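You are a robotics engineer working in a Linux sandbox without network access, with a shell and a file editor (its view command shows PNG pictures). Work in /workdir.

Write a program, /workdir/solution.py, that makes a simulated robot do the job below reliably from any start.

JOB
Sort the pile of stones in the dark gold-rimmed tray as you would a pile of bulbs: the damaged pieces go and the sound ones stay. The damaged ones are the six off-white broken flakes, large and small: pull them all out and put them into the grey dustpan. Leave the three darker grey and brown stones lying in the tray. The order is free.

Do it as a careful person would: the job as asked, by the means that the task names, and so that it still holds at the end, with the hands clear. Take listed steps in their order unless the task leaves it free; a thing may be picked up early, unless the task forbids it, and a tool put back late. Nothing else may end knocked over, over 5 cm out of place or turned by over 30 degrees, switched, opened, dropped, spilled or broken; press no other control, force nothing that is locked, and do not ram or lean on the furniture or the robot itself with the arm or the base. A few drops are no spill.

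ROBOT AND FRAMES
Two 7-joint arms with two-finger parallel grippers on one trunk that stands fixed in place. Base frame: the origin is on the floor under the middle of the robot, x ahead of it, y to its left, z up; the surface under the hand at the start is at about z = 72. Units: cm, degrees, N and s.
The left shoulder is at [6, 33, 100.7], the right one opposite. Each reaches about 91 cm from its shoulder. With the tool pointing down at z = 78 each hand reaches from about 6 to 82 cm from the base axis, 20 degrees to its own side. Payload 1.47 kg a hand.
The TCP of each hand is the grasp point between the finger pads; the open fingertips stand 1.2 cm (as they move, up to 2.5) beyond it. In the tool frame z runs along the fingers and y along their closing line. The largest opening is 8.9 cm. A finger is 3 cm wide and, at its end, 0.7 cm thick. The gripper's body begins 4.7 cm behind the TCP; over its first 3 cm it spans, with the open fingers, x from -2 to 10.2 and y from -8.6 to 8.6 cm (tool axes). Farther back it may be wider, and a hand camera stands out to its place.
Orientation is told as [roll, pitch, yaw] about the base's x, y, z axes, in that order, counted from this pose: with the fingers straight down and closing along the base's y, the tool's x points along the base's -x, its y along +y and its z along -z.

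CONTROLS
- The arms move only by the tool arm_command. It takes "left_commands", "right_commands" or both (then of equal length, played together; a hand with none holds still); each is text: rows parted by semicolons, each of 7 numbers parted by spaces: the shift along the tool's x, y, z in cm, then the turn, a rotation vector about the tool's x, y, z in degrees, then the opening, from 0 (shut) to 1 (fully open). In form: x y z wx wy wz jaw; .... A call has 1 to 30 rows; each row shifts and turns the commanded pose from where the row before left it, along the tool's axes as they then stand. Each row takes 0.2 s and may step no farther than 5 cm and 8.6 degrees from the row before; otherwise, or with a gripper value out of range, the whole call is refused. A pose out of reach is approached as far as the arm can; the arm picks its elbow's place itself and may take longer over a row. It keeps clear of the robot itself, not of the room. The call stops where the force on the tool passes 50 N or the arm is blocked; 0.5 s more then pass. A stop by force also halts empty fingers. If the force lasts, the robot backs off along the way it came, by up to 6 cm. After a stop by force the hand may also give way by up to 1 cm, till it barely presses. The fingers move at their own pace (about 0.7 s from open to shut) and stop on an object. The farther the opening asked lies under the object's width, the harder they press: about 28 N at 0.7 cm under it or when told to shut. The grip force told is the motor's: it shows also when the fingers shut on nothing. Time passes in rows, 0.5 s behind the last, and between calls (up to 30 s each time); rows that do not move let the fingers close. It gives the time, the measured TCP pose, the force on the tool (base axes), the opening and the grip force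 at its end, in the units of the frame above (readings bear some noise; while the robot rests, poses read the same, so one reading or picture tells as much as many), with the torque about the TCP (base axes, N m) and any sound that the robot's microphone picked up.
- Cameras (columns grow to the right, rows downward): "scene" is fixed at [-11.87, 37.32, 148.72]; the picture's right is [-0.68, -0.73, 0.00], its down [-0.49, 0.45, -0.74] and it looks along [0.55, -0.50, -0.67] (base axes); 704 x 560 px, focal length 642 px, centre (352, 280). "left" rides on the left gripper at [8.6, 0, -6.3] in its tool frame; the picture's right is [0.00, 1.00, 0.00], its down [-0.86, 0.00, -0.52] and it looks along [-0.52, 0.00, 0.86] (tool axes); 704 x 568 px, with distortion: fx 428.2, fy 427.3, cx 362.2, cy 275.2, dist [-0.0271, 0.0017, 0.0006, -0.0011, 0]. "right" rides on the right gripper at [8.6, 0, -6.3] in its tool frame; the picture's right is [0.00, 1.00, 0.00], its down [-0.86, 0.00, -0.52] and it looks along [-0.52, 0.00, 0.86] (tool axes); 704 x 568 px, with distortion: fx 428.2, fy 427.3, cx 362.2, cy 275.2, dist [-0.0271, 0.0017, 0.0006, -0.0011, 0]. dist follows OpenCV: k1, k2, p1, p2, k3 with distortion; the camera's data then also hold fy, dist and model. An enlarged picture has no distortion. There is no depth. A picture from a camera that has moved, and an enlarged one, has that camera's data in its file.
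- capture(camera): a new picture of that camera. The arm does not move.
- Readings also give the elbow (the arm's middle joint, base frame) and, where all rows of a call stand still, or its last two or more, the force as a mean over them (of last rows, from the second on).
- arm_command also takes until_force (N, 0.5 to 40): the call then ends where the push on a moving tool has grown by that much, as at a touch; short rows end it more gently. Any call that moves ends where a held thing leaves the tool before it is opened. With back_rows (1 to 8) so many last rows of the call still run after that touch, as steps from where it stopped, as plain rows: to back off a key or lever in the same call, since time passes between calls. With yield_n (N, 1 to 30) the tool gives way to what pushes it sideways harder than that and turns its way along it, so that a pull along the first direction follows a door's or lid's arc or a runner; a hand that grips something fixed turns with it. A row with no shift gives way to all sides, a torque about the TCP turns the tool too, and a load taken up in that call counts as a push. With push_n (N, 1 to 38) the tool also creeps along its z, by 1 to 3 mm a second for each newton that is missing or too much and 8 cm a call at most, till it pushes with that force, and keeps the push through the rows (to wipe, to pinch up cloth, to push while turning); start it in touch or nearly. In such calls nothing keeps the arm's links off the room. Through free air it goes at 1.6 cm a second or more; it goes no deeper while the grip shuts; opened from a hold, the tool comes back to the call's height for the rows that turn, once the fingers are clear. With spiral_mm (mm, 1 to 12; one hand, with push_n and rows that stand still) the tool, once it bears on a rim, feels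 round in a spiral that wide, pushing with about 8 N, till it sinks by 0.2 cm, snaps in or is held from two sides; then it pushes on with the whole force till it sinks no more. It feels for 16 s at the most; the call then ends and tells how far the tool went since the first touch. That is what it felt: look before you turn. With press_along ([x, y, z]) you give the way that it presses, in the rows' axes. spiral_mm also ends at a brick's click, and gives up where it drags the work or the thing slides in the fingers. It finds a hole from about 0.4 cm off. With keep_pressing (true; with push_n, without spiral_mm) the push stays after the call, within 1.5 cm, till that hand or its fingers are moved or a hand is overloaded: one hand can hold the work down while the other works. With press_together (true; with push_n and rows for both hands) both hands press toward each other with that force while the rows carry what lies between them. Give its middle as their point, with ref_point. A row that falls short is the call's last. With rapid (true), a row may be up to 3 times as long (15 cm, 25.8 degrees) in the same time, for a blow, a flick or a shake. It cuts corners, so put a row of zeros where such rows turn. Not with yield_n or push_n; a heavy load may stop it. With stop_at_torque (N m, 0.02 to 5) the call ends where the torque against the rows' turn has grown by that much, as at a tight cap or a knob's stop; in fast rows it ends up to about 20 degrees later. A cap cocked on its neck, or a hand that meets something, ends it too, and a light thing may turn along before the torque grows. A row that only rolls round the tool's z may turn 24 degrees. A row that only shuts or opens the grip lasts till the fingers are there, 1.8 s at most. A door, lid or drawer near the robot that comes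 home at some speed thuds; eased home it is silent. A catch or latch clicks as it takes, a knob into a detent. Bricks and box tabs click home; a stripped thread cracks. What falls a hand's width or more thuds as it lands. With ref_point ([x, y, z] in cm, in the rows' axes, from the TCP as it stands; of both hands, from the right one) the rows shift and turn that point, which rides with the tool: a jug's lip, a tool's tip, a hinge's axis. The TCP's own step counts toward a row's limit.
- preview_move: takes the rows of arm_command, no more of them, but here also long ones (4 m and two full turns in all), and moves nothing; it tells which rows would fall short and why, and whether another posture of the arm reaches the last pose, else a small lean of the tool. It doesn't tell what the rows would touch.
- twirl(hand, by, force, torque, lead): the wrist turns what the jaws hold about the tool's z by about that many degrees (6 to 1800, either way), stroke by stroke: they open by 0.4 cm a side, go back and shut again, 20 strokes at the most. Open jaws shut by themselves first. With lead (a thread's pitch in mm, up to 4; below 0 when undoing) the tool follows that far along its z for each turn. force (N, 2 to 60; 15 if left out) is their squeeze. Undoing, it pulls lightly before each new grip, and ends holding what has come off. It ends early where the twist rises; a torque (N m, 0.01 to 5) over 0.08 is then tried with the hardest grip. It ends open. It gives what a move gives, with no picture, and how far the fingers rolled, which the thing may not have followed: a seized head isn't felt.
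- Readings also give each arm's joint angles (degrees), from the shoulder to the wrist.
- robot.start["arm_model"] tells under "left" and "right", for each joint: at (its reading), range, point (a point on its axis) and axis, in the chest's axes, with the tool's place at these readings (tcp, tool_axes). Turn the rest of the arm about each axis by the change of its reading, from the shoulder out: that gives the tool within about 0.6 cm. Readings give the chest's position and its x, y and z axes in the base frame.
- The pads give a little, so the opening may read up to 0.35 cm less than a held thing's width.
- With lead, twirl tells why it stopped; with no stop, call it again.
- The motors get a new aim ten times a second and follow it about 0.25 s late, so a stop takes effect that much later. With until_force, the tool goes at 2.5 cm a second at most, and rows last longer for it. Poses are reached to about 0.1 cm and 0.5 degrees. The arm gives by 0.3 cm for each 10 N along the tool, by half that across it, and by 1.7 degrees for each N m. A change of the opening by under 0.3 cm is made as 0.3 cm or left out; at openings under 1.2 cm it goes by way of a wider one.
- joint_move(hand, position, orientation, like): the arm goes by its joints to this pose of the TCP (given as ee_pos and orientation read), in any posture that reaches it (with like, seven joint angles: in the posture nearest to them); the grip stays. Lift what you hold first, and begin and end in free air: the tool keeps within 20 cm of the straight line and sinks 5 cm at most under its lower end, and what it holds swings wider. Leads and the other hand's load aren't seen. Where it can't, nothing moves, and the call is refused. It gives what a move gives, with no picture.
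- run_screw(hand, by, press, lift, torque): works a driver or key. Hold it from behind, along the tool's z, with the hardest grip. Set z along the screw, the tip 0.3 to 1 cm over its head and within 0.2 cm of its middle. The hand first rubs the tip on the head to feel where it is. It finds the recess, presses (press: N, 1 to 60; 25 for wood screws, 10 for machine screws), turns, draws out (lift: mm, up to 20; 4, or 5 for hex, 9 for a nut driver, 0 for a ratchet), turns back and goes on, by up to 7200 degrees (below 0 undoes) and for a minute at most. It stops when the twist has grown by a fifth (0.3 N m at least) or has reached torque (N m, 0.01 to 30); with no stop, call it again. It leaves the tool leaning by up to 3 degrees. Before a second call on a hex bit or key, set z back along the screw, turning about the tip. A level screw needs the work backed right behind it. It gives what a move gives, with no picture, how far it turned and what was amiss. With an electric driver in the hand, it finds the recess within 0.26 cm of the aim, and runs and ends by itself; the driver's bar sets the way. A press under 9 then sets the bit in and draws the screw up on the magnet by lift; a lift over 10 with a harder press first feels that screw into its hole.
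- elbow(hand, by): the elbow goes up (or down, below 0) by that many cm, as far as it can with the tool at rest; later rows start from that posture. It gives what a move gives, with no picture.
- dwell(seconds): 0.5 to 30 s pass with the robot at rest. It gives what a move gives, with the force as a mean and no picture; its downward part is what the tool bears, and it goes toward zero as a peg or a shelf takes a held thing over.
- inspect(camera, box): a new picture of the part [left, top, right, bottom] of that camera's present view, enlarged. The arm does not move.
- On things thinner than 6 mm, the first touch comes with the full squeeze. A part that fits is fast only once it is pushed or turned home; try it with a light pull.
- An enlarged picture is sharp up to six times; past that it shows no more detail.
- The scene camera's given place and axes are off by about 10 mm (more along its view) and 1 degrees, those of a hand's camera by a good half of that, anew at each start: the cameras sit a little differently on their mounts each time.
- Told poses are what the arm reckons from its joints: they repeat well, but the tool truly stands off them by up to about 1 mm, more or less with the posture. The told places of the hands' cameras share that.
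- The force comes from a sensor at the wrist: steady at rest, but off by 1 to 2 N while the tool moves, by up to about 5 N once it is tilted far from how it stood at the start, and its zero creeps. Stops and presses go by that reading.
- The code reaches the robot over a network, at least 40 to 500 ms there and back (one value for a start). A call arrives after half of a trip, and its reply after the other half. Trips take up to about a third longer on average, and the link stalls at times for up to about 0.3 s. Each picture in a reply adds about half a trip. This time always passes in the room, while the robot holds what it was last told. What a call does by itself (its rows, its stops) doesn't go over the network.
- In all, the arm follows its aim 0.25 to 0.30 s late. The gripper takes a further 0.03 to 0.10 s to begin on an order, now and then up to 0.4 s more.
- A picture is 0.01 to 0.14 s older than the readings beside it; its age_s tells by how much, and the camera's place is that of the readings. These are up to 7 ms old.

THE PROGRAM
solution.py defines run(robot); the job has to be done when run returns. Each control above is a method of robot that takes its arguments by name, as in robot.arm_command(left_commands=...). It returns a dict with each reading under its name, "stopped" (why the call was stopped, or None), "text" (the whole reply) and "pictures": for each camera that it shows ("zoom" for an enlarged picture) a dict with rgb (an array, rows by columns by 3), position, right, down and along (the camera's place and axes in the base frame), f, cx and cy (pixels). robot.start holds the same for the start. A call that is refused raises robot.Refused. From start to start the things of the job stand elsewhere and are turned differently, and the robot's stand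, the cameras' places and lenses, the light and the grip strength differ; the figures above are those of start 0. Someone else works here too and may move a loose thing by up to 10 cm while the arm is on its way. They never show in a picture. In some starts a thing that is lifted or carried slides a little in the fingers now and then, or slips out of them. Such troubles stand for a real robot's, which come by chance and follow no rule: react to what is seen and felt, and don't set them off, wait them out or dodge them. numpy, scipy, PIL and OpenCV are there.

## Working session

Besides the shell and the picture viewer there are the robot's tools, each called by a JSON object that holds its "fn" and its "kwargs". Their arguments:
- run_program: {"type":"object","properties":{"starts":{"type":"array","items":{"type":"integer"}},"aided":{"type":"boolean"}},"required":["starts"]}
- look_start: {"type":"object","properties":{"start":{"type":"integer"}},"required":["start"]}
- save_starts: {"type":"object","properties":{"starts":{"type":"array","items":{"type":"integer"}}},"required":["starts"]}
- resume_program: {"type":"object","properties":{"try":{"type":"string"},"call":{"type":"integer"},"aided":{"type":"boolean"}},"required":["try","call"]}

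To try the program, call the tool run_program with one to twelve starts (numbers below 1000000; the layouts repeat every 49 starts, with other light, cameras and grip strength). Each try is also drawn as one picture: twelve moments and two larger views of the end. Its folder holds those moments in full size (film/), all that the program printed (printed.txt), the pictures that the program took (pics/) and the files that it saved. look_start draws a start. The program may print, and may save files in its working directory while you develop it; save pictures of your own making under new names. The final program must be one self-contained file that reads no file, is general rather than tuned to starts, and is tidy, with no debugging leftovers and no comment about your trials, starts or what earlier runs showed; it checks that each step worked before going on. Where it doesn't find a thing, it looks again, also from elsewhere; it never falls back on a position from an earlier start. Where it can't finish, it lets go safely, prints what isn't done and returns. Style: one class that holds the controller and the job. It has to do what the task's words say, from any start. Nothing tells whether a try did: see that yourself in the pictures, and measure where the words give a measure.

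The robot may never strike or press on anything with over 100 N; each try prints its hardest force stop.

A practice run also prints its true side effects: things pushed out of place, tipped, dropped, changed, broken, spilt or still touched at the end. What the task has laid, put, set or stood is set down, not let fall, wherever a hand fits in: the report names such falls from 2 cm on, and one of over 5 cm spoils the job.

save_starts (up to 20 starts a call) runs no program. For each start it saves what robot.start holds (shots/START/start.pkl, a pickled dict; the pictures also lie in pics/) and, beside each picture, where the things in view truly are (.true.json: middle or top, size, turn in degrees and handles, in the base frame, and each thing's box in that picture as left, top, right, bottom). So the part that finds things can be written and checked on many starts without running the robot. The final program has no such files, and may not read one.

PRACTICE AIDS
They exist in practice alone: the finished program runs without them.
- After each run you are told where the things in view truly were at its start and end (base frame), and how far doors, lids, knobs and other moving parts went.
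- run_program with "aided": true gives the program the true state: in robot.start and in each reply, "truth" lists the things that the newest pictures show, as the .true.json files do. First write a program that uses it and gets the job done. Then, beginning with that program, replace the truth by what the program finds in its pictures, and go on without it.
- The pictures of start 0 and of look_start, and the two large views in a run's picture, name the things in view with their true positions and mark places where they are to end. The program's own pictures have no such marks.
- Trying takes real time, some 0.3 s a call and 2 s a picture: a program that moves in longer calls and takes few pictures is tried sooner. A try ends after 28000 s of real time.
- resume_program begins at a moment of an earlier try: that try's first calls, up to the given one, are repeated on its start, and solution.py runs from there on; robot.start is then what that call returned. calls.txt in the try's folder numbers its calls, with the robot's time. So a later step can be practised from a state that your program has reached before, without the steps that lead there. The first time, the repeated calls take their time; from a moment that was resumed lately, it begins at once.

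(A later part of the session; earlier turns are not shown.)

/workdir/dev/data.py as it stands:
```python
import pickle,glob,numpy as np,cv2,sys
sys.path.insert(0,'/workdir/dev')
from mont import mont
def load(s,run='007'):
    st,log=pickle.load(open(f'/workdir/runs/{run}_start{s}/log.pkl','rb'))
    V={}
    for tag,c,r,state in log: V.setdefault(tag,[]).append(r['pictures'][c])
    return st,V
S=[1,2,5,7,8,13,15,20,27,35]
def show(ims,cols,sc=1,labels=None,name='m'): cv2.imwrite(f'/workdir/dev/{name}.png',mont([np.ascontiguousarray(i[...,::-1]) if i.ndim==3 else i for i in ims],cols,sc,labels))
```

View /workdir/dev/m.png

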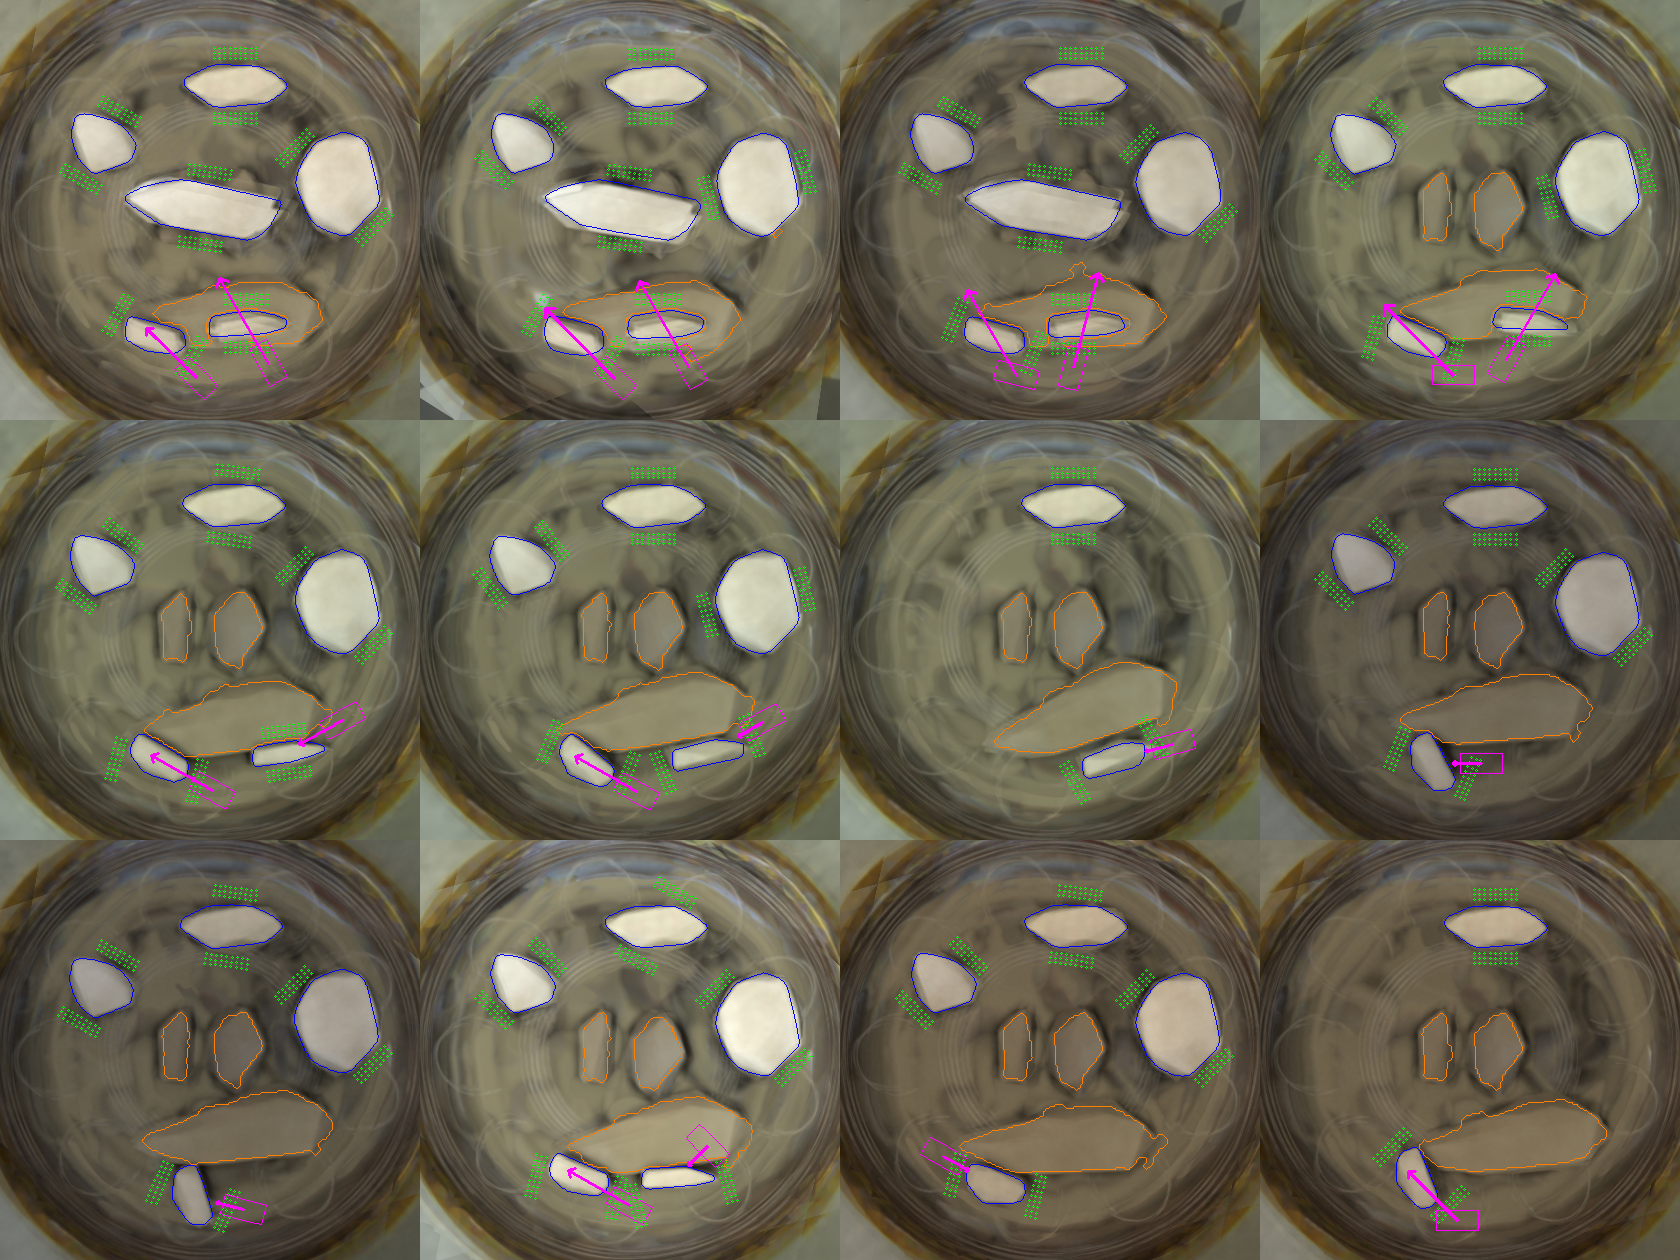

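```bash
cd /workdir && wc -l dev/main.py && cat dev/main.py
```

```text
719 dev/main.py
"""Move the six off-white flakes from the gold-rimmed tray into the dustpan.

Lengths are cm in the base frame. A pose of the hand is (x, y, z, yaw, lean x, lean y), the lean
being the horizontal part of the tool's backward direction per unit of height. A place of the
tray or the pan is (x, y, yaw). A flake is its girdle: the closed 3-D line round its widest part.
"""
from itertools import combinations
from types import SimpleNamespace

import cv2
import numpy as np
from scipy import ndimage
from scipy.optimize import least_squares
from scipy.spatial import ConvexHull, cKDTree
from scipy.spatial.transform import Rotation

FLAKES = 6
SMALLEST = 3.0                            # area of a flake's outline, at least
CELL = 0.125                              # of the maps
TABLE = 72.0
CARRY = TABLE + 5.3                       # underside of a carried flake: over rim and pan walls
TRAVEL = TABLE + 18.0

SHOULDER = np.array([6.0, -33.0, 100.7])
ARM, HAND, WRIST_OFFSET = 63.0, 24.7, 7.6
MAX_GAP, FINGER_WIDTH, FINGER_THICKNESS = 8.89, 3.0, 0.7
LEFT_REST = (27.0, 49.0, 112.0, 0.0, 0.0, 0.0)

# The tray's inside: radius against height over the table.
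TRAY_R = (10.3, 11.15, 12.2, 12.7, 13.2, 13.65, 14.13, 16.1)
TRAY_H = (1.1, 1.27, 1.47, 1.59, 1.81, 2.16, 2.61, 4.2)
TRAY_FLOOR = TABLE + TRAY_H[0]
RING_RADIUS, RING_SPACING = 7.79, 0.41
# The pan, from the middle of its floor, with x toward the lip.
PAN_HALF, LIP_END, HANDLE_END = np.array([8.5, 12.0]), 12.8, -21.0
PAN_FLOOR, PAN_WALL, HANDLE_TOP = 0.3, 4.6, 6.4


# ---------------------------------------------------------------- geometry

def turn(yaw):
    cos, sin = np.cos(np.radians(yaw)), np.sin(np.radians(yaw))
    return np.array([[cos, -sin, 0], [sin, cos, 0], [0, 0, 1]])


def circle(count):
    angle = np.arange(count) * 2 * np.pi / count
    return np.c_[np.cos(angle), np.sin(angle)]


def lattice(*axes):
    return np.stack(np.meshgrid(*axes, indexing="ij"), -1)


def at_height(xy, z):
    return np.concatenate([xy, np.full(xy.shape[:-1] + (1,), z)], -1)


def to_base(place, xy):
    return xy @ turn(place[2])[:2, :2].T + place[:2]


def to_local(place, xy):
    return (xy - place[:2]) @ turn(place[2])[:2, :2]


def bearing(point):
    """Direction from the right shoulder to a point, in degrees."""
    return np.degrees(np.arctan2(point[1] - SHOULDER[1], point[0] - SHOULDER[0]))


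def wrist_yaw(yaw, point, period):
    """The equivalent yaw that lies nearest to the middle of the right wrist's range."""
    middle = bearing(point) - 180
    return middle + (yaw - middle + period / 2) % period - period / 2


def tilt(lean):
    size = np.hypot(*lean) + 1e-12
    return Rotation.from_rotvec(np.array([-lean[1], lean[0], 0]) * np.arctan(size) / size).as_matrix()


def tool_axes(pose):
    return tilt(pose[4:]) @ turn(pose[3]) @ np.diag([-1.0, 1.0, -1.0])


def backed(pose, distance):
    """The pose drawn back along the fingers."""
    return np.r_[pose[:3] - distance * tool_axes(pose)[:, 2], pose[3:]]


def in_reach(pose):
    along = tool_axes(pose)[:, 2]
    span = pose[:3] - HAND * along - SHOULDER
    return np.hypot(np.linalg.norm(np.cross(span, along)) - WRIST_OFFSET, span @ along) < ARM


def tip_length(gap):
    """How far the fingertips stand beyond the TCP; they swing on an arc."""
    return np.sqrt(5.5 ** 2 - (gap / 2 - 0.93) ** 2) - 2.95


def fingertips(gap, margin=0.0):
    """Points that cover the ends of both fingers, in the tool's x and y."""
    side = gap / 2 + np.linspace(0, FINGER_THICKNESS + margin, 3)
    half = FINGER_WIDTH / 2 + margin
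    return lattice(np.linspace(-half, half, 9), np.r_[-side, side]).reshape(-1, 2)


def outside(polygon, xy):
    """Signed distance of points from the sides of a polygon's convex hull."""
    sides = ConvexHull(polygon[:, :2]).equations
    return (xy @ sides[:, :2].T + sides[:, 2]).max(-1)


# ---------------------------------------------------------------- pictures

def make_view(picture, mount):
    """A picture with its lens, its usable pixels and a (shared) correction of its camera's mount."""
    rgb = cv2.GaussianBlur(picture["rgb"].astype(np.float32), (0, 0), 0.7)
    usable = np.zeros(rgb.shape[:2], np.float32)
    usable[2:-2, 2:-2] = 1
    lens = np.array([[picture["f"], 0, picture["cx"]],
                     [0, picture.get("fy", picture["f"]), picture["cy"]], [0, 0, 1.0]])
    return SimpleNamespace(
        rgb=rgb, usable=usable, lens=lens, dist=np.array(picture.get("dist", np.zeros(5)), float),
        position=np.array(picture["position"]), mount=mount,
        axes=np.stack([picture["right"], picture["down"], picture["along"]], 1))


def project(view, points, mount=None):
    mount = view.mount if mount is None else mount
    local = ((points - view.position) @ view.axes - mount[:3]) @ Rotation.from_rotvec(mount[3:]).as_matrix()
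    x, y = (local[..., i] / np.maximum(local[..., 2], 0.1) for i in (0, 1))
    k1, k2, p1, p2, k3 = view.dist
    r = np.minimum(x * x + y * y, 3)
    gain = 1 + r * (k1 + r * (k2 + r * k3))
    x, y = x * gain + 2 * p1 * x * y + p2 * (r + 2 * x * x), y * gain + p1 * (r + 2 * y * y) + 2 * p2 * x * y
    return np.stack([x, y], -1) * view.lens.diagonal()[:2] + view.lens[:2, 2]


def sample(image, pixels):
    """An image's values at any array of pixels; zero outside it."""
    count = pixels.size // 2
    values = cv2.remap(image, np.resize(np.float32(pixels), (count // 512 + 1, 512, 2)), None, cv2.INTER_LINEAR)
    return np.concatenate(values)[:count].reshape(pixels.shape[:-1] + image.shape[2:])


def cover(view, points):
    """Mask of the pixels that the convex hull of some points covers."""
    mask = np.zeros(view.usable.shape, np.uint8)
    pixels = np.rint(project(view, points)).clip(-5000, 5000).astype(np.int32)
    return cv2.fillConvexPoly(mask, cv2.convexHull(pixels), 1) > 0


# ---------------------------------------------------------------- finding the tray and the pan

BRIGHTER, WARMER = 0, 1


def tray_pattern(blur):
    """Contrasts that mark the tray: (height, kind, full contrast, weight, points, than points)."""
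    ring, rim, top = circle(36), TRAY_R[-1] - 0.05, TRAY_H[-1] - 0.1
    return [(top, WARMER, 0.25, 1.0, ring * (rim - min(blur, 0.5)), ring * (rim + blur)),
            (top, WARMER, 0.25, 0.5, ring * (rim - 0.45), ring * (rim - 1.8)),
            (top, BRIGHTER, 0.5, 0.5, ring * (rim + 1.5), ring * (rim - 1.8))]


def pan_pattern(blur):
    """Contrasts that mark the pan: its dark lip, and its cold grey body and handle."""
    def across(x):
        return np.c_[np.full(10, x), np.linspace(-10.5, 10.5, 10)]

    def sides(xs, y):
        return lattice(xs, (-y, y)).reshape(-1, 2)

    front, side = PAN_HALF
    lip, body, handle = (9.6, 10.6, 11.6), (-4.0, 1.0, 6.0), (-19.0, -15.5, -12.0)
    return [(PAN_FLOOR, BRIGHTER, 0.5, 1.0, across(LIP_END + blur), across(LIP_END - blur)),
            (PAN_FLOOR, BRIGHTER, 0.5, 1.0, across(front - blur), across(front + blur)),
            (PAN_FLOOR, BRIGHTER, 0.5, 1.0, sides(lip, side + blur), sides(lip, side - blur)),
            (PAN_FLOOR, WARMER, 0.1, 0.7, across(LIP_END + 2), across(front - 1)),
            (PAN_WALL, WARMER, 0.1, 0.7, sides(body, side + 3), sides(body, side - 1.5)),
            (PAN_WALL, WARMER, 0.1, 0.5, sides(handle, 3.0), sides(handle, 0.0))]


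def match(views, pattern, middle, span, step, yaws):
    """The place near middle where the views show the pattern best, and its score (1 at most)."""
    pad, count = int(22 / step), [int(s / step) for s in span]
    plane = lattice(*[middle[i] + step * np.arange(-count[i] - pad, count[i] + pad + 1) for i in (0, 1)])
    layers = {}
    for height in {contrast[0] for contrast in pattern}:
        pixels = [project(view, at_height(plane, TABLE + height)) for view in views]
        level = np.log(np.array([sample(view.rgb, p) for view, p in zip(views, pixels)]) + 8)
        seen = np.array([sample(view.usable, p) for view, p in zip(views, pixels)])
        layers[height] = np.array([level[..., 1], level[..., 0] - level[..., 2], seen])
    results = []
    for yaw in yaws:
        score = 0
        for height, kind, full, weight, *points in pattern:
            total = number = 0
            for pair in zip(*[np.rint(p @ turn(yaw)[:2, :2].T / step).astype(int) + pad for p in points]):
                a, b = (layers[height][..., i:i + 2 * count[0] + 1, j:j + 2 * count[1] + 1] for i, j in pair)
                seen = a[2] * b[2] > 0.99
                total += (np.tanh(1.5 * (a[kind] - b[kind]) / full) * seen).sum(0)
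                number += seen.sum(0)
            score += weight * total / np.maximum(number, 0.8 * len(points[0]))
        i, j = np.unravel_index(score.argmax(), score.shape)
        results.append((np.r_[plane[i + pad, j + pad], yaw], score[i, j] / sum(c[3] for c in pattern)))
    return max(results, key=lambda result: result[1])


def locate(views, pattern, middle=(52, 0), span=(30, 62)):
    """Match a pattern coarsely over a stretch of the table, then finely."""
    turns = pattern is pan_pattern
    place, score = match(views, pattern(1.2), middle, span, 1.0 if turns else 0.5, range(0, 360, 8) if turns else [0])
    fine = place[2] + np.arange(-6, 7, 1.5) if turns else [0]
    return match(views, pattern(0.5 if turns else 0.25), place, (2, 2), 0.25 if turns else 0.1, fine)[0], score


def floor_rings(view, tray, step=0.05):
    """Pixels of twelve points on the outermost of the rings painted on the tray's floor."""
    span = np.arange(-220, 221) * step
    grey = np.log(sample(view.rgb.mean(2), project(view, at_height(lattice(span, span) + tray[:2], TRAY_FLOOR))) + 10)
    lines = (cv2.GaussianBlur(grey, (0, 0), 1) - cv2.GaussianBlur(grey, (0, 0), 2.5)).clip(-0.02, 0.02)
    radius = np.linalg.norm(lattice(span[50:-50], span[50:-50]), axis=-1)
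    fits = []
    for scale in np.arange(0.95, 1.05, 0.004):
        phase = (RING_RADIUS - radius / scale) / RING_SPACING
        rings = np.cos(2 * np.pi * phase) * (np.abs(phase - 1.5) < 2)
        _, score, _, (j, i) = cv2.minMaxLoc(cv2.matchTemplate(lines, np.float32(rings), cv2.TM_CCORR))
        fits.append((score, scale, (i - 50) * step, (j - 50) * step))
    _, scale, *shift = max(fits)
    return project(view, at_height(tray[:2] + shift + scale * RING_RADIUS * circle(12), TRAY_FLOOR))


def calibrate(views, tray):
    """The camera's mount correction and the tray's middle with which all views agree on the rings."""
    seen = [floor_rings(view, tray) for view in views]

    def misfit(x):
        ring = at_height(x[6:] + RING_RADIUS * circle(12), TRAY_FLOOR)
        errors = [(project(view, ring, x[:6]) - pixels).ravel() for view, pixels in zip(views, seen)]
        return np.concatenate(errors + [x[:3] / 0.4, x[3:6] / 0.007])

    best = least_squares(misfit, np.r_[np.zeros(6), tray[:2]], loss="soft_l1", x_scale="jac").x
    return best[:6], best[6:]


# ---------------------------------------------------------------- finding flakes

def against_table(view, tray):
    """A view's colours as multiples of the colour of the table round the tray."""
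    around = at_height(np.array([tray[:2] + radius * circle(90) for radius in (18, 19, 20, 21)]), TABLE + 4)
    pixels = project(view, around)
    return view.rgb / np.median(sample(view.rgb, pixels)[sample(view.usable, pixels) > 0.99], 0)


def paleness_in_tray(view, colours):
    """The blue level, in which flakes stand out most from the tray, with glare and gold put down."""
    blue = colours[..., 2]
    coldness = blue / (colours[..., 0] + 0.01)
    foreign = (blue > 2.1) | (coldness < 0.75) | ((coldness > 1.12) & (view.rgb[..., 0] < 245))
    return np.where(foreign, np.minimum(blue, 0.9), blue)


def gather(views, images, space):
    """What each view's image shows at the points of a space, and where it shows anything."""
    values, seen = [], []
    for view, image in zip(views, images):
        pixels = project(view, space)
        values.append(sample(image, pixels))
        seen.append(sample(view.usable, pixels) > 0.99)
    return np.array(values), np.array(seen)


def matt_ground(views, colours, space):
    """Where something lies in the tray: unlike the mirror under it, it looks alike from all sides."""
    values, seen = gather(views, [np.log(image + 0.08) for image in colours], space)
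    count, seen = seen.sum(0), seen[..., None]
    error = values - (values * seen).sum(0) / np.float32(np.maximum(count, 1))[..., None]
    alike = (count == len(views)) & (np.ptp(error[..., 1], axis=0) < 0.3)
    error = (error - np.median(error[:, alike], 1)[:, None, None, None]) * seen
    spread = np.ptp(error[..., 1], axis=0) + 2 * np.ptp(error[..., 0] - error[..., 2], axis=0)
    return ndimage.gaussian_filter(np.where(count > 3, spread, 1), (0.7, 0.7, 0)).min(2) < 0.33


def disc(radius):
    span = np.arange(-int(radius / CELL), int(radius / CELL) + 1) * CELL
    return np.linalg.norm(lattice(span, span), axis=-1) <= radius


def area(points):
    return cv2.contourArea(cv2.convexHull(np.float32(points[:, :2])))


def parted(body):
    """A body cut into convex pieces, since flakes that touch are seen as one."""
    plan = np.unique(body[:, :2], axis=0)
    best, cut = 0.85 * area(plan), None
    for direction in circle(24)[:12]:
        extent = plan @ direction
        for limit in np.percentile(extent, np.arange(12, 90, 4)):
            sizes = area(plan[extent <= limit]), area(plan[extent >= limit])
            if sum(sizes) < best and min(sizes) > SMALLEST:
                best, cut = sum(sizes), body[:, :2] @ direction < limit
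    return [body] if cut is None else parted(body[cut]) + parted(body[~cut])


def pale_bodies(views, maps, space, possible, level):
    """Clumps of those points of a space that look pale in every view."""
    values, seen = gather(views, maps, space)
    values = np.sort(np.where(seen, values, np.inf), 0)
    solid = possible & np.isfinite(values[2]) & (values[0] + values[1] > 2 * level)
    labels, count = ndimage.label(ndimage.binary_opening(solid, np.ones((3, 3, 2))))
    bodies = [space[labels == i + 1] for i in range(count)]
    return [part for body in bodies if area(body) > SMALLEST / 2 for part in parted(body)]


def silhouette(view, pale, body):
    """Pixels of the pale patch that a body lies in, or None where it is not wholly in view."""
    if sample(view.usable, project(view, body)).min() < 0.99:
        return None
    core = cover(view, body)
    scale = view.lens[0, 0] / ((body.mean(0) - view.position) @ view.axes[:, 2])
    distance = cv2.distanceTransform(np.uint8(~core), cv2.DIST_L2, 3) / scale
    level = np.median(pale[core])
    around = pale[(distance > 0.3) & (distance < 0.8) & (pale < 0.75 * level)]
    ground = np.percentile(around, 80) if len(around) else 0.6 * level
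    patch = (pale > max(0.75 * ground + 0.25 * level, 0.55 * level)) & (distance < 0.9)
    labels, _ = ndimage.label(cv2.morphologyEx(np.uint8(patch), cv2.MORPH_OPEN, np.ones((3, 3))))
< truncated lines 334-433 >
...ass FlakeSorter:
    """Controls the right arm and does the job with it."""

    def __init__(self, robot):
        self.robot = robot
        self.state = robot.start
        self.opening = MAX_GAP
        self.mount = np.zeros(6)
        self.tray = self.pan = None
        self.flakes = []          # seen, and not yet in the pan
        self.laid = []            # outlines of the flakes in the pan, in its frame
        self.plan = None          # x and y of the cells of a map round the tray
        self.stones = None        # the cells that stones lie on
        self.felt = None          # the heights at which the fingers came down on them
        self.misses = []          # poses of grips that did not hold

    # ------------------------------------------------------------ moving

    def pose(self, hand="right"):
        position = self.state[hand + "_ee_pos"]
        axes = Rotation.from_euler("xyz", self.state[hand + "_orientation"], degrees=True).as_matrix()
        lean = axes[:2, 2] / axes[2, 2]
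        level = tilt(lean).T @ axes
        yaw = np.degrees(np.arctan2(level[1, 0], level[0, 0]))
        return np.r_[position, wrist_yaw(yaw, position, 360) if hand == "right" else yaw, lean]

    def gap(self):
        return self.state["right_finger_gap"]

    def holding(self):
        return self.gap() > 0.6 and self.state["right_grasp_force"] > 5

    def move(self, goal, opening=None, step=4.5, hand="right", **options):
        """Go straight to a pose, easing in and out. Tells whether the hand got there unstopped."""
        if opening is not None:
            self.opening = min(opening, MAX_GAP)
        start = self.pose(hand)
        way = goal - start
        angle = np.hypot(way[3], np.degrees(np.hypot(*way[4:])))
        count = int(max(np.linalg.norm(way[:3]) / step, angle / 7.5)) + 1
        pace = np.r_[0, np.convolve(np.ones(count), np.ones(3))]
        poses = start + np.outer(np.cumsum(pace) / pace.sum(), way)
        rows = []
        for a, b in zip(poses, poses[1:]):
            spin = Rotation.from_matrix(tool_axes(a).T @ tool_axes(b)).as_rotvec(degrees=True)
            rows.append(" ".join(f"{v:.4f}" for v in (*(b - a)[:3] @ tool_axes(a), *spin, self.opening / MAX_GAP)))
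        for first in range(0, len(rows), 30):
            self.state = self.robot.arm_command(**{hand + "_commands": ";".join(rows[first:first + 30])}, **options)
            if self.state["stopped"]:
                return False
        return np.linalg.norm((self.pose(hand) - goal)[:3]) < 0.7

    def rise(self, height, **options):
        pose = self.pose()
        return pose[2] > height - 0.3 or self.move(np.r_[pose[:2], height, pose[3:]], **options)

    def feel(self, distance):
        """Advance along the fingers till they touch something; tells whether they did."""
        self.move(backed(self.pose(), -distance), step=0.2, until_force=2.0)
        return bool(self.state["stopped"])

    def raise_elbow(self):
        """Bring the right arm to its elbow-up posture, in which the wrist has its whole range."""
        joints = self.state["right_joint angles"]
        if abs(joints[2]) < 30 and abs(joints[0] - bearing(self.pose())) < 25:
            return
        self.rise(TRAVEL + 6)
        pose = self.pose()
        aim = bearing(pose)
        yaw = np.clip(pose[3], aim - 330, aim - 30)
        position = at_height(to_base(np.r_[SHOULDER[:2], aim], np.array([50.0, 0])), TRAVEL + 10)
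        try:
            self.state = self.robot.joint_move(hand="right", position=position.tolist(), orientation=[0, 0, yaw],
                                               like=[aim, 6, 0, 108, 0, 66, aim - 180 - yaw])
        except self.robot.Refused:
            self.state = self.robot.elbow(hand="right", by=20)

    # ------------------------------------------------------------ looking

    def look(self):
        """A view from the right hand, without the pixels that its fingers hide."""
        view = make_view(self.robot.capture(camera="right")["pictures"]["right"], self.mount)
        pose, gap = self.pose(), self.gap()
        tip = tip_length(gap) + 0.4
        finger = np.array([(x, gap / 2 + y, z) for x in (-2.1, 2.1)
                           for y, z in ((-0.5, tip), (1.3, tip), (-0.5, -4.7), (5.5, -4.7), (3.5, tip - 4))])
        for side in (-1, 1):
            view.usable[cover(view, pose[:3] + finger * (1, side, 1) @ tool_axes(pose).T)] = 0
        return view

    def look_scene(self):
        return make_view(self.robot.capture(camera="scene")["pictures"]["scene"], np.zeros(6))

    def look_round(self, middle, sides, height=23.0):
        """Views of a spot from several sides (degrees from the side away from the shoulder)."""
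        self.rise(TRAVEL)
        self.raise_elbow()
        here = self.pose()
        views = []
        for side in sorted(sides, reverse=bool(here[3] > bearing(here) - 180)):
            yaw = bearing(middle) - 180 + side
            span = to_base(np.r_[middle[:2], yaw], np.array([7 - 0.53 * height, 0])) - SHOULDER[:2]
            outward = span / np.linalg.norm(span)
            pose = np.r_[SHOULDER[:2] + outward * np.clip(np.linalg.norm(span), 28, 72), TABLE + height, yaw, 0, 0]
            while not in_reach(pose):
                pose -= np.r_[0.2 * outward, 0, 0, 0.02 * outward]
            self.move(pose, MAX_GAP)
            views.append(self.look())
        return views

    def find(self, pattern, guess, sides, height, least):
        """The place of the tray or the pan, and views of it; looks from elsewhere where it isn't seen."""
        for attempt in range(4):
            if guess is None:
                wide = [self.look_scene()]
                if attempt > 1:
                    wide = [self.look_round(spot, (0,), 38)[0] for spot in ((45, -42), (48, -18), (42, 8))]
                guess = locate(wide, pattern)[0]
            views = self.look_round(guess, sides, height)
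            place, score = locate(views, pattern, guess, (16, 16))
            if score > least and np.linalg.norm((place - guess)[:2]) < 6:
                return place, views
            guess = place if score > least else None
        raise RuntimeError("the tray or the dustpan was not found")

    def find_pan(self):
        self.pan, views = self.find(pan_pattern, self.pan, (-90, 90), 32, 0.55)
        return views

    def survey_tray(self):
        """Find the tray, calibrate the hand's camera on it, and measure the flakes in it."""
        self.tray, views = self.find(tray_pattern, self.tray, np.linspace(-150, 150, 6), 23, 0.25)
        self.mount[:], self.tray[:2] = calibrate(views, self.tray)
        span = np.arange(-15.5, 15.5, CELL)
        space = lattice(self.tray[0] + span, self.tray[1] + span, TRAY_FLOOR + np.arange(0.1, 3.6, 0.2))
        self.plan = space[:, :, 0, :2]
        inside = np.linalg.norm(self.plan - self.tray[:2], axis=-1) < 15
        possible = inside[..., None] & (space[..., 2] > self.floor(self.plan)[..., None])
        colours = [against_table(view, self.tray) for view in views]
        maps = [paleness_in_tray(view, image) for view, image in zip(views, colours)]
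        self.flakes = [girdle(views, maps, body) for body in pale_bodies(views, maps, space, possible, 1.08)]
        matt = ndimage.binary_closing(matt_ground(views, colours, space[:, :, 1:12]) & inside, disc(0.2))
        self.stones = ndimage.binary_dilation(ndimage.binary_opening(matt, disc(0.75)), iterations=6, mask=matt)
        for flake in self.flakes:
            self.stones &= outside(flake[::3], self.plan) > 0.1
        self.stones = ndimage.binary_opening(self.stones, disc(0.25))
        self.felt = np.zeros(inside.shape)

    # ------------------------------------------------------------ picking

    def floor(self, xy):
        """The height of the tray, the pan or the table."""
        radius = np.linalg.norm(xy - self.tray[:2], axis=-1)
        return TABLE + np.interp(radius, TRAY_R, TRAY_H) * (radius < TRAY_R[-1] + 0.5)

    def terrain(self, flake):
        """Two functions of x and y: how high things stand round a flake, and how far off they are."""
        taken = self.stones.copy()
        inward = (ndimage.distance_transform_edt(taken) - ndimage.distance_transform_edt(~taken)) * CELL
        height = np.maximum(self.felt, TRAY_FLOOR + np.interp(inward, (-0.4, -0.1, 1.2), (-1.1, 0.6, 1.1)))
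        for other in self.flakes:
            if other is not flake:
                covered = outside(other[::3], self.plan) < 0.15
                height[covered] = other[:, 2].max() + 0.3
                taken |= covered
        clear = np.minimum(ndimage.distance_transform_edt(~taken) * CELL,
                           13.5 - np.linalg.norm(self.plan - self.tray[:2], axis=-1))

        def read(image, xy):
            return sample(np.float32(image.T), (xy - self.plan[0, 0]) / CELL)

        return (lambda xy: np.maximum(self.floor(xy), read(height, xy))), (lambda xy: np.minimum(read(clear, xy), 2.5))

    def seat_fingers(self, flake, least):
        """Bring the open fingers down round a flake; where they land too high, try another way."""
        for _ in range(3):
            grip = plan_grip(flake, self.terrain(flake)[0], self.misses)
            if grip is None or grip.bite < least:
                return None
            level = backed(grip.level, tip_length(grip.opening))
            self.move(backed(level, 6), grip.opening)
            self.move(backed(level, 1.8), step=2)
            self.move(backed(level, -0.85), step=0.2, until_force=2.0)
            pose = self.pose()
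            if level[2] - pose[2] > least:
                return grip
            tips = backed(pose, -tip_length(self.gap()))
            x, y = np.moveaxis(np.abs(to_local(tips[[0, 1, 3]], self.plan)), -1, 0)
            under = (x < FINGER_WIDTH / 2 + 0.3) & (np.abs(y - (self.gap() + FINGER_THICKNESS) / 2) < 0.7)
            if (under & self.stones).any():
                under &= self.stones
            self.felt[under] = tips[2] - (self.plan[under] - tips[:2]) @ tips[4:]
            self.move(backed(level, 4), step=2)
        return None

    def shove(self, flake):
        """Push a flake that the fingers cannot get round toward open ground."""
        start, end = (backed(tips, tip_length(0)) for tips in plan_shove(flake, *self.terrain(flake)))
        self.move(backed(start, 6), 0)
        self.move(backed(start, 1.8), step=2)
        self.move(backed(start, -0.4), step=0.2, until_force=2.0)
        lift = max(self.pose()[2] - start[2], 0) + 0.12
        self.move(backed(self.pose(), 0.12))
        self.move(backed(end, lift), step=0.4, until_force=5.0)
        self.move(backed(self.pose(), 4) - 0.05 * (end - start), step=1)

    def pick(self, flake):
        """Grip a flake and lift it a little. Gives the pose it was taken in, or None if it isn't held."""
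        grip = self.seat_fingers(flake, 0.2)
        if grip is None:
            self.shove(flake)
            return None
        pose = backed(self.pose(), max(0, tip_length(grip.width) - tip_length(self.gap()) - 0.05))
        self.move(pose, grip.width - 0.3)
        self.move(pose, 0)
        pose, gap = self.pose(), self.gap()
        if self.holding() and self.move(backed(pose, 1.5), step=0.5) and self.holding() and gap - self.gap() < 0.3:
            return pose
        self.misses.append(pose)
        if self.holding():
            self.feel(1.5)
        self.move(self.pose(), grip.opening)
        return None

    # ------------------------------------------------------------ placing

    def plan_spot(self, outline, taken):
        """A pose over the pan where the held flake and the opening fingers have room."""
        step = 0.25
        floor = lattice(*[np.arange(-half - 8, half + 8, step) for half in PAN_HALF])
        walls = (PAN_HALF - np.abs(floor)).min(-1)
        free = np.min([outside(other, floor) for other in self.laid] + [walls + 9], 0)
        knuckle_room = np.interp(floor[..., 0], (-3, 8), (1.5, 0.3))
        body = np.concatenate([outline.mean(0) + size * (outline[::4] - outline.mean(0)) for size in (0.3, 0.65, 1)])
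        parts = ((body, np.minimum(free, 3 * walls - 2.5)),
                 (fingertips(self.gap() + 0.8), np.minimum(free + 0.4, 3 * (walls - knuckle_room) - 1.4)))
        spots = floor[::2, ::2][walls[::2, ::2] > 2.4]
        options = []
        for yaw in wrist_yaw(self.pan[2] + np.arange(0, 360, 15), self.pan, 360):
            if abs(yaw - bearing(self.pan) + 180) > 130:
                continue
            spin = turn(yaw - self.pan[2])[:2, :2].T
            room = np.min([sample(np.float32(clear.T), (spots[:, None] + points @ spin - floor[0, 0]) / step).min(1)
                           for points, clear in parts], 0)
            score = 20 * np.minimum(room, 0.7) - spots[:, 0] + 0.7 * np.abs(spots[:, 1])
            for i in np.argsort(-score)[:20]:
                lean = turn(yaw - taken[3])[:2, :2] @ taken[4:]
                options.append((score[i], np.r_[to_base(self.pan, spots[i]), self.pose()[2], yaw, lean]))
        options.sort(key=lambda option: -option[0])
        return next((pose for _, pose in options if in_reach(pose)), options[0][1])

    def deliver(self, flake, taken):
        """Carry the held flake low to the pan and set it down. Tells whether it got there."""
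        outline = to_local(taken[[0, 1, 3]], flake[:, :2])
        hang = max(taken[2] - flake[:, 2].min() + 0.3, tip_length(self.gap()))
        self.rise(CARRY + hang, step=1)
        goal = self.plan_spot(outline, taken)
        handle = to_base(self.pan, np.linspace((HANDLE_END, 0), (-PAN_HALF[0], 0), 10))
        if cKDTree(handle).query(np.linspace(taken[:2], goal[:2], 40))[0].min() < np.abs(outline).max() + 3:
            goal[2] = TABLE + HANDLE_TOP + 1 + hang
        if not (self.holding() and self.rise(goal[2], step=1) and self.move(goal, step=2.5) and self.holding()):
            return False
        self.move(np.r_[goal[:2], TABLE + hang - 1.5, goal[3:]], step=0.3, until_force=2.0)
        pose = self.pose()
        self.laid.append(to_local(self.pan, to_base(pose[[0, 1, 3]], outline)))
        self.move(backed(pose, 0.1), self.gap() + 0.9)
        self.rise(TRAVEL - 4, step=2)
        return True

    # ------------------------------------------------------------ the job

    def run(self):
        self.move(np.array(LEFT_REST), hand="left")
        self.tray = locate([self.look_scene()], tray_pattern)[0]
        self.find_pan()
        self.survey_tray()
        for _ in range(12):
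            if not self.flakes:
                break
            flake = max(self.flakes, key=area)
            self.raise_elbow()
            taken = self.pick(flake)
            self.flakes = [other for other in self.flakes if other is not flake]
            if taken is None or not self.deliver(flake, taken):
                self.survey_tray()


def run(robot):
    FlakeSorter(robot).run()
```

```bash
cd /workdir && cat dev/trace.py && cat dev/picks.py && cat dev/rep.py && ls runs dev
```

```text
# ---- dev tracing
import time as _time, pickle as _pickle
np.set_printoptions(suppress=True,precision=2,linewidth=250)
_L=open('log.txt','w');_D=[0];_N=[0];_EV=[]
def _log(*a): print('  '*_D[0]+' '.join(str(x) for x in a),file=_L,flush=True)
def _fmt(x):
    if isinstance(x,np.ndarray): return str(x) if x.size<=6 else 'mean'+str(x.reshape(-1,x.shape[-1]).mean(0))
    if isinstance(x,SimpleNamespace): return 'v%s'%getattr(x,'n','') if hasattr(x,'rgb') else '{'+' '.join(k+'='+_fmt(v) for k,v in vars(x).items() if k!='points')+'}'
    if isinstance(x,(list,tuple)): return '('+','.join(_fmt(v) for v in x)+')'
    if isinstance(x,float) or isinstance(x,np.floating): return '%.2f'%x
    return getattr(x,'__name__',None) or str(x)
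def _wrap(name,f,meth=True):
    def g(*a,**k):
        args=' '.join([_fmt(x) for x in a[meth:]]+[n+'='+_fmt(v) for n,v in k.items()])
        if name=='move':
            r=f(*a,**k);st=a[0].state;h=k.get('hand','right')
            _log('#%d'%_N[0],'move',args,'->',r,a[0].pose(h),'F',st[h+'_contact_force'],'gap',st[h+'_finger_gap'],st[h+'_grasp_force'],'t',st['time_s'],(st['stopped'] or '')[30:75])
            return r
        if name in('look','look_scene'):
            r=f(*a,**k);r.n=_N[0];_log('#%d'%_N[0],name)
            d=dict(vars(r));d['rgb']=cv2.imencode('.png',np.uint8(np.rint(r.rgb)))[1];d['usable']=cv2.imencode('.png',np.uint8(r.usable))[1]
            d.update(tray=a[0].tray,pan=a[0].pan,pose=a[0].pose(),gap=a[0].gap(),flakes=a[0].flakes,truth=_EV[-1] if _EV else None)
            _pickle.dump(d,open('v%03d.pkl'%_N[0],'wb'));return r
        _log(name,args);_D[0]+=1;t=_time.process_time()
        try: r=f(*a,**k)
        finally: _D[0]-=1
        _log('=',name,_fmt(r),'cpu %.1f'%(_time.process_time()-t))
        if name.startswith('survey'): _log('   flakes',_fmt(a[0].flakes),'tray',a[0].tray,'mount',a[0].mount*[1,1,1,57,57,57])
        return r
    return g
for _n,_f in list(vars(FlakeSorter).items()):
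    if callable(_f) and _n not in('__init__','pose','gap','holding','rise','feel','terrain','raise_elbow','floor','place_of','surface'): setattr(FlakeSorter,_n,_wrap(_n,_f))
locate=_wrap('locate',locate,False);plan_grip=_wrap('plan_grip',plan_grip,False);plan_shove=_wrap('plan_shove',plan_shove,False)
class _R:
    def __init__(s,r): s.r=r;s.start=r.start;s.Refused=r.Refused
    def __getattr__(s,n):
        def g(**k):
            _N[0]+=1;r=getattr(s.r,n)(**k)
            if 'truth' in r:_EV[:]=[r['truth']]
            if n not in('arm_command','capture'):_log('#%d'%_N[0],n,r.get('right_joint angles'))
            return r
        return g
def run(robot):
    FlakeSorter(_R(robot)).run()
import re,sys,glob,numpy as np
np.set_printoptions(suppress=True,precision=2,linewidth=200)
FL=np.array([[9.1,-3.9],[8.1,2.6],[0,-.6],[-1.9,9.2],[-8.9,1.8],[-4.6,-8]])
def ext(g): return np.sqrt(5.5**2-(g/2-.93)**2)-2.95
A=lambda s:np.array(s.split(),float)
def parse(d):
    out=[];tray=None;cur=None
    for l in open(d+'/log.txt'):
        l=l.strip()
        if m:=re.search(r'flakes \((.*)\) tray \[(.*?)\]',l):
            tray=A(m[2])[:2]
            if cur:cur[1].append('S%d'%m[1].count('mean'))
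        elif m:=re.match(r'(pick|shove) mean\[(.*?)\]',l):
            p=A(m[2])-np.r_[tray,0];e=np.linalg.norm(FL-p[:2],axis=1);cur=[str(e.argmin()) if e.min()<.8 else '?',[m[1][0]+'(%.1f,%.1f,%.2f)'%tuple(p)]];out.append(cur);ph='pick'
        elif cur is None:continue
        elif m:=re.match(r'= plan_grip \{score=(\S+) level=\[(.*?)\].*width=(\S+) bite=([-.0-9]+)',l):
            p=A(m[2]);cur[1].append('| s%s az%.0f (%.1f,%.1f) l(%.2f,%.2f) w%s d%s'%(m[1],(p[3]+90)%180,*(p[:2]-tray),*p[4:],m[3],m[4]));zp=p[2];dp=float(m[4])
        elif m:=re.match(r'#(\d+) move \[.*?\](.*)-> (\w+) \[(.*?)\] F \[(.*?)\] gap (\S+) (\S+) t \S+ ?(.*)',l):
            p=A(m[4]);g=float(m[6])
            if ph=='pick' and 'until_force' in m[2] and float(m[7])<5: cur[1].append('#%s tip%.2f b%.2f'%(m[1],p[2]-ext(g),zp-p[2]+ext(g)))
            if ph=='pick' and m[2].strip()=='0':cur[1].append('gap%.2f F%s'%(g,m[5].split(',')[2]))
            if 'left the' in m[8] and ph!='pick':cur[1].append('SLIP#%s@%s'%(m[1],p[:3].round(0)))
            if 'limit' in m[8] or 'block' in m[8]:cur[1].append('FORCESTOP#'+m[1])
        elif l.startswith('= pick'):ph='carry';cur[1].append('MISS' if 'None' in l else 'HELD')
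        elif l.startswith('= deliver'):cur[1].append('in' if 'True' in l else 'LOST')
    return out
if __name__=='__main__':
  for d in sorted(glob.glob('/workdir/runs/'+sys.argv[1]+'*')):
    for i,t in parse(d):
        t=' '.join(t)
        if len(sys.argv)<3 or i in sys.argv[2] or ('!' in sys.argv[2] and re.search('MISS|LOST|FORCE',t)):print(d.split('start')[1],i,t)
import pickle,glob,re,cv2,numpy as np,time,sys
from types import SimpleNamespace
import main as M
from data import show
np.set_printoptions(suppress=True,precision=2,linewidth=220)
FL=np.array([[9.1,-3.9,74.3],[8.1,2.9,75.2],[0,-.6,75.5],[-1.9,9.2,74.2],[-8.9,1.8,73.7],[-4.6,-8,74]])
def view(d,n,mount=None):
    v=SimpleNamespace(**pickle.load(open(f'{d}/v{int(n):03d}.pkl','rb')))
    v.rgb=cv2.imdecode(v.rgb,1).astype(np.float32);v.usable=cv2.imdecode(v.usable,0).astype(np.float32)
    if mount is not None:v.mount=mount
    return v
def rounds(d): return [[int(x) for x in re.findall(r'v(\d+)',l)] for l in open(d+'/log.txt') if '= look_round' in l]
def dirs(p): return sorted(glob.glob('/workdir/runs/'+p+'*'))
def snap(c): return np.array([45+5*round((c[0]-45)/5),8+5*round((c[1]-8)/5)],float)
def job(d,k):
    R=rounds(d);J=M.FlakeSorter(SimpleNamespace(start=None));tv=[view(d,n,J.mount) for n in R[k]];J.pan=tv[0].pan
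    tr=M.locate(tv,M.tray_pattern,tv[0].tray,(8,8))[0];J.find=lambda *a:(tr,tv);J.survey_tray();J.tv=tv;return J
def draw(J,sc=14,shove=False,quiet=False):
    sp=np.arange(-15,15,1/sc);xy=M.lattice(sp,sp)+J.tray[:2]
    im=np.uint8(np.median([M.sample(v.rgb,M.project(v,M.at_height(xy,74.))) for v in J.tv],0))
    g=lambda p:np.rint((p[...,:2]-xy[0,0])*sc).astype(np.int32)[...,::-1].copy()
    for c in cv2.findContours(np.uint8(J.stones),cv2.RETR_LIST,cv2.CHAIN_APPROX_NONE)[0]:cv2.polylines(im,[g(J.plan[c[:,0,1],c[:,0,0]])],1,(255,128,0))
    F=sorted(J.flakes,key=M.area)[::-1]
    for n,f in enumerate(F):
        J.flakes=F[n:];cv2.polylines(im,[g(f)],1,(0,0,255));T=J.terrain(f);p=M.plan_grip(f,T[0],[]);m=f.mean(0)-np.r_[J.tray[:2],0]
        if p:
            for q in g(M.to_base(p.level[[0,1,3]],M.fingertips(p.opening))):cv2.circle(im,tuple(q.tolist()),1,(0,255,0) if p.bite>.2 else (255,0,0))
            if not quiet or m[0]>5:print('   ',m,'az %.0f'%((p.level[3]+90)%180),p.level[:2]-f.mean(0)[:2],p.level[4:],'w %.2f bite %.2f score %.2f'%(p.width,p.bite,p.score))
        if not p or p.bite<.2 or (shove and m[0]>5):
            a,b=M.plan_shove(f,*T)[:2];cv2.arrowedLine(im,tuple(g(a).tolist()),tuple(g(b).tolist()),(255,0,255),2)
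            cv2.polylines(im,[cv2.convexHull(g(M.to_base(a[[0,1,3]],M.fingertips(0))))],1,(255,0,255))
    return im
dev:
C.pkl
E.pkl
H.pkl
JJ.pkl
base.py
cal.py
cal2.py
col.py
data.py
exp1.py
hull.py
loc.py
m.png
m2.png
main.py
mont.py
picks.py
rep.py
starts.json
stats.py
stats2.py
t1.py
t2.py
t3.py
t4.py
t5.py
t6.py
t7.py
t8.py
t9.py
trace.py
var.json

runs:
004_start0
005_start0
005_start1
005_start10
005_start11
005_start12
005_start2
005_start3
005_start4
005_start5
005_start6
005_start7
005_start9
006_start0
007_start1
007_start13
007_start15
007_start2
007_start20
007_start27
007_start35
007_start5
007_start7
007_start8
008_start0
008_start1
008_start2
008_start3
008_start4
008_start6
009_start100
009_start101
009_start102
009_start103
009_start106
009_start109
```

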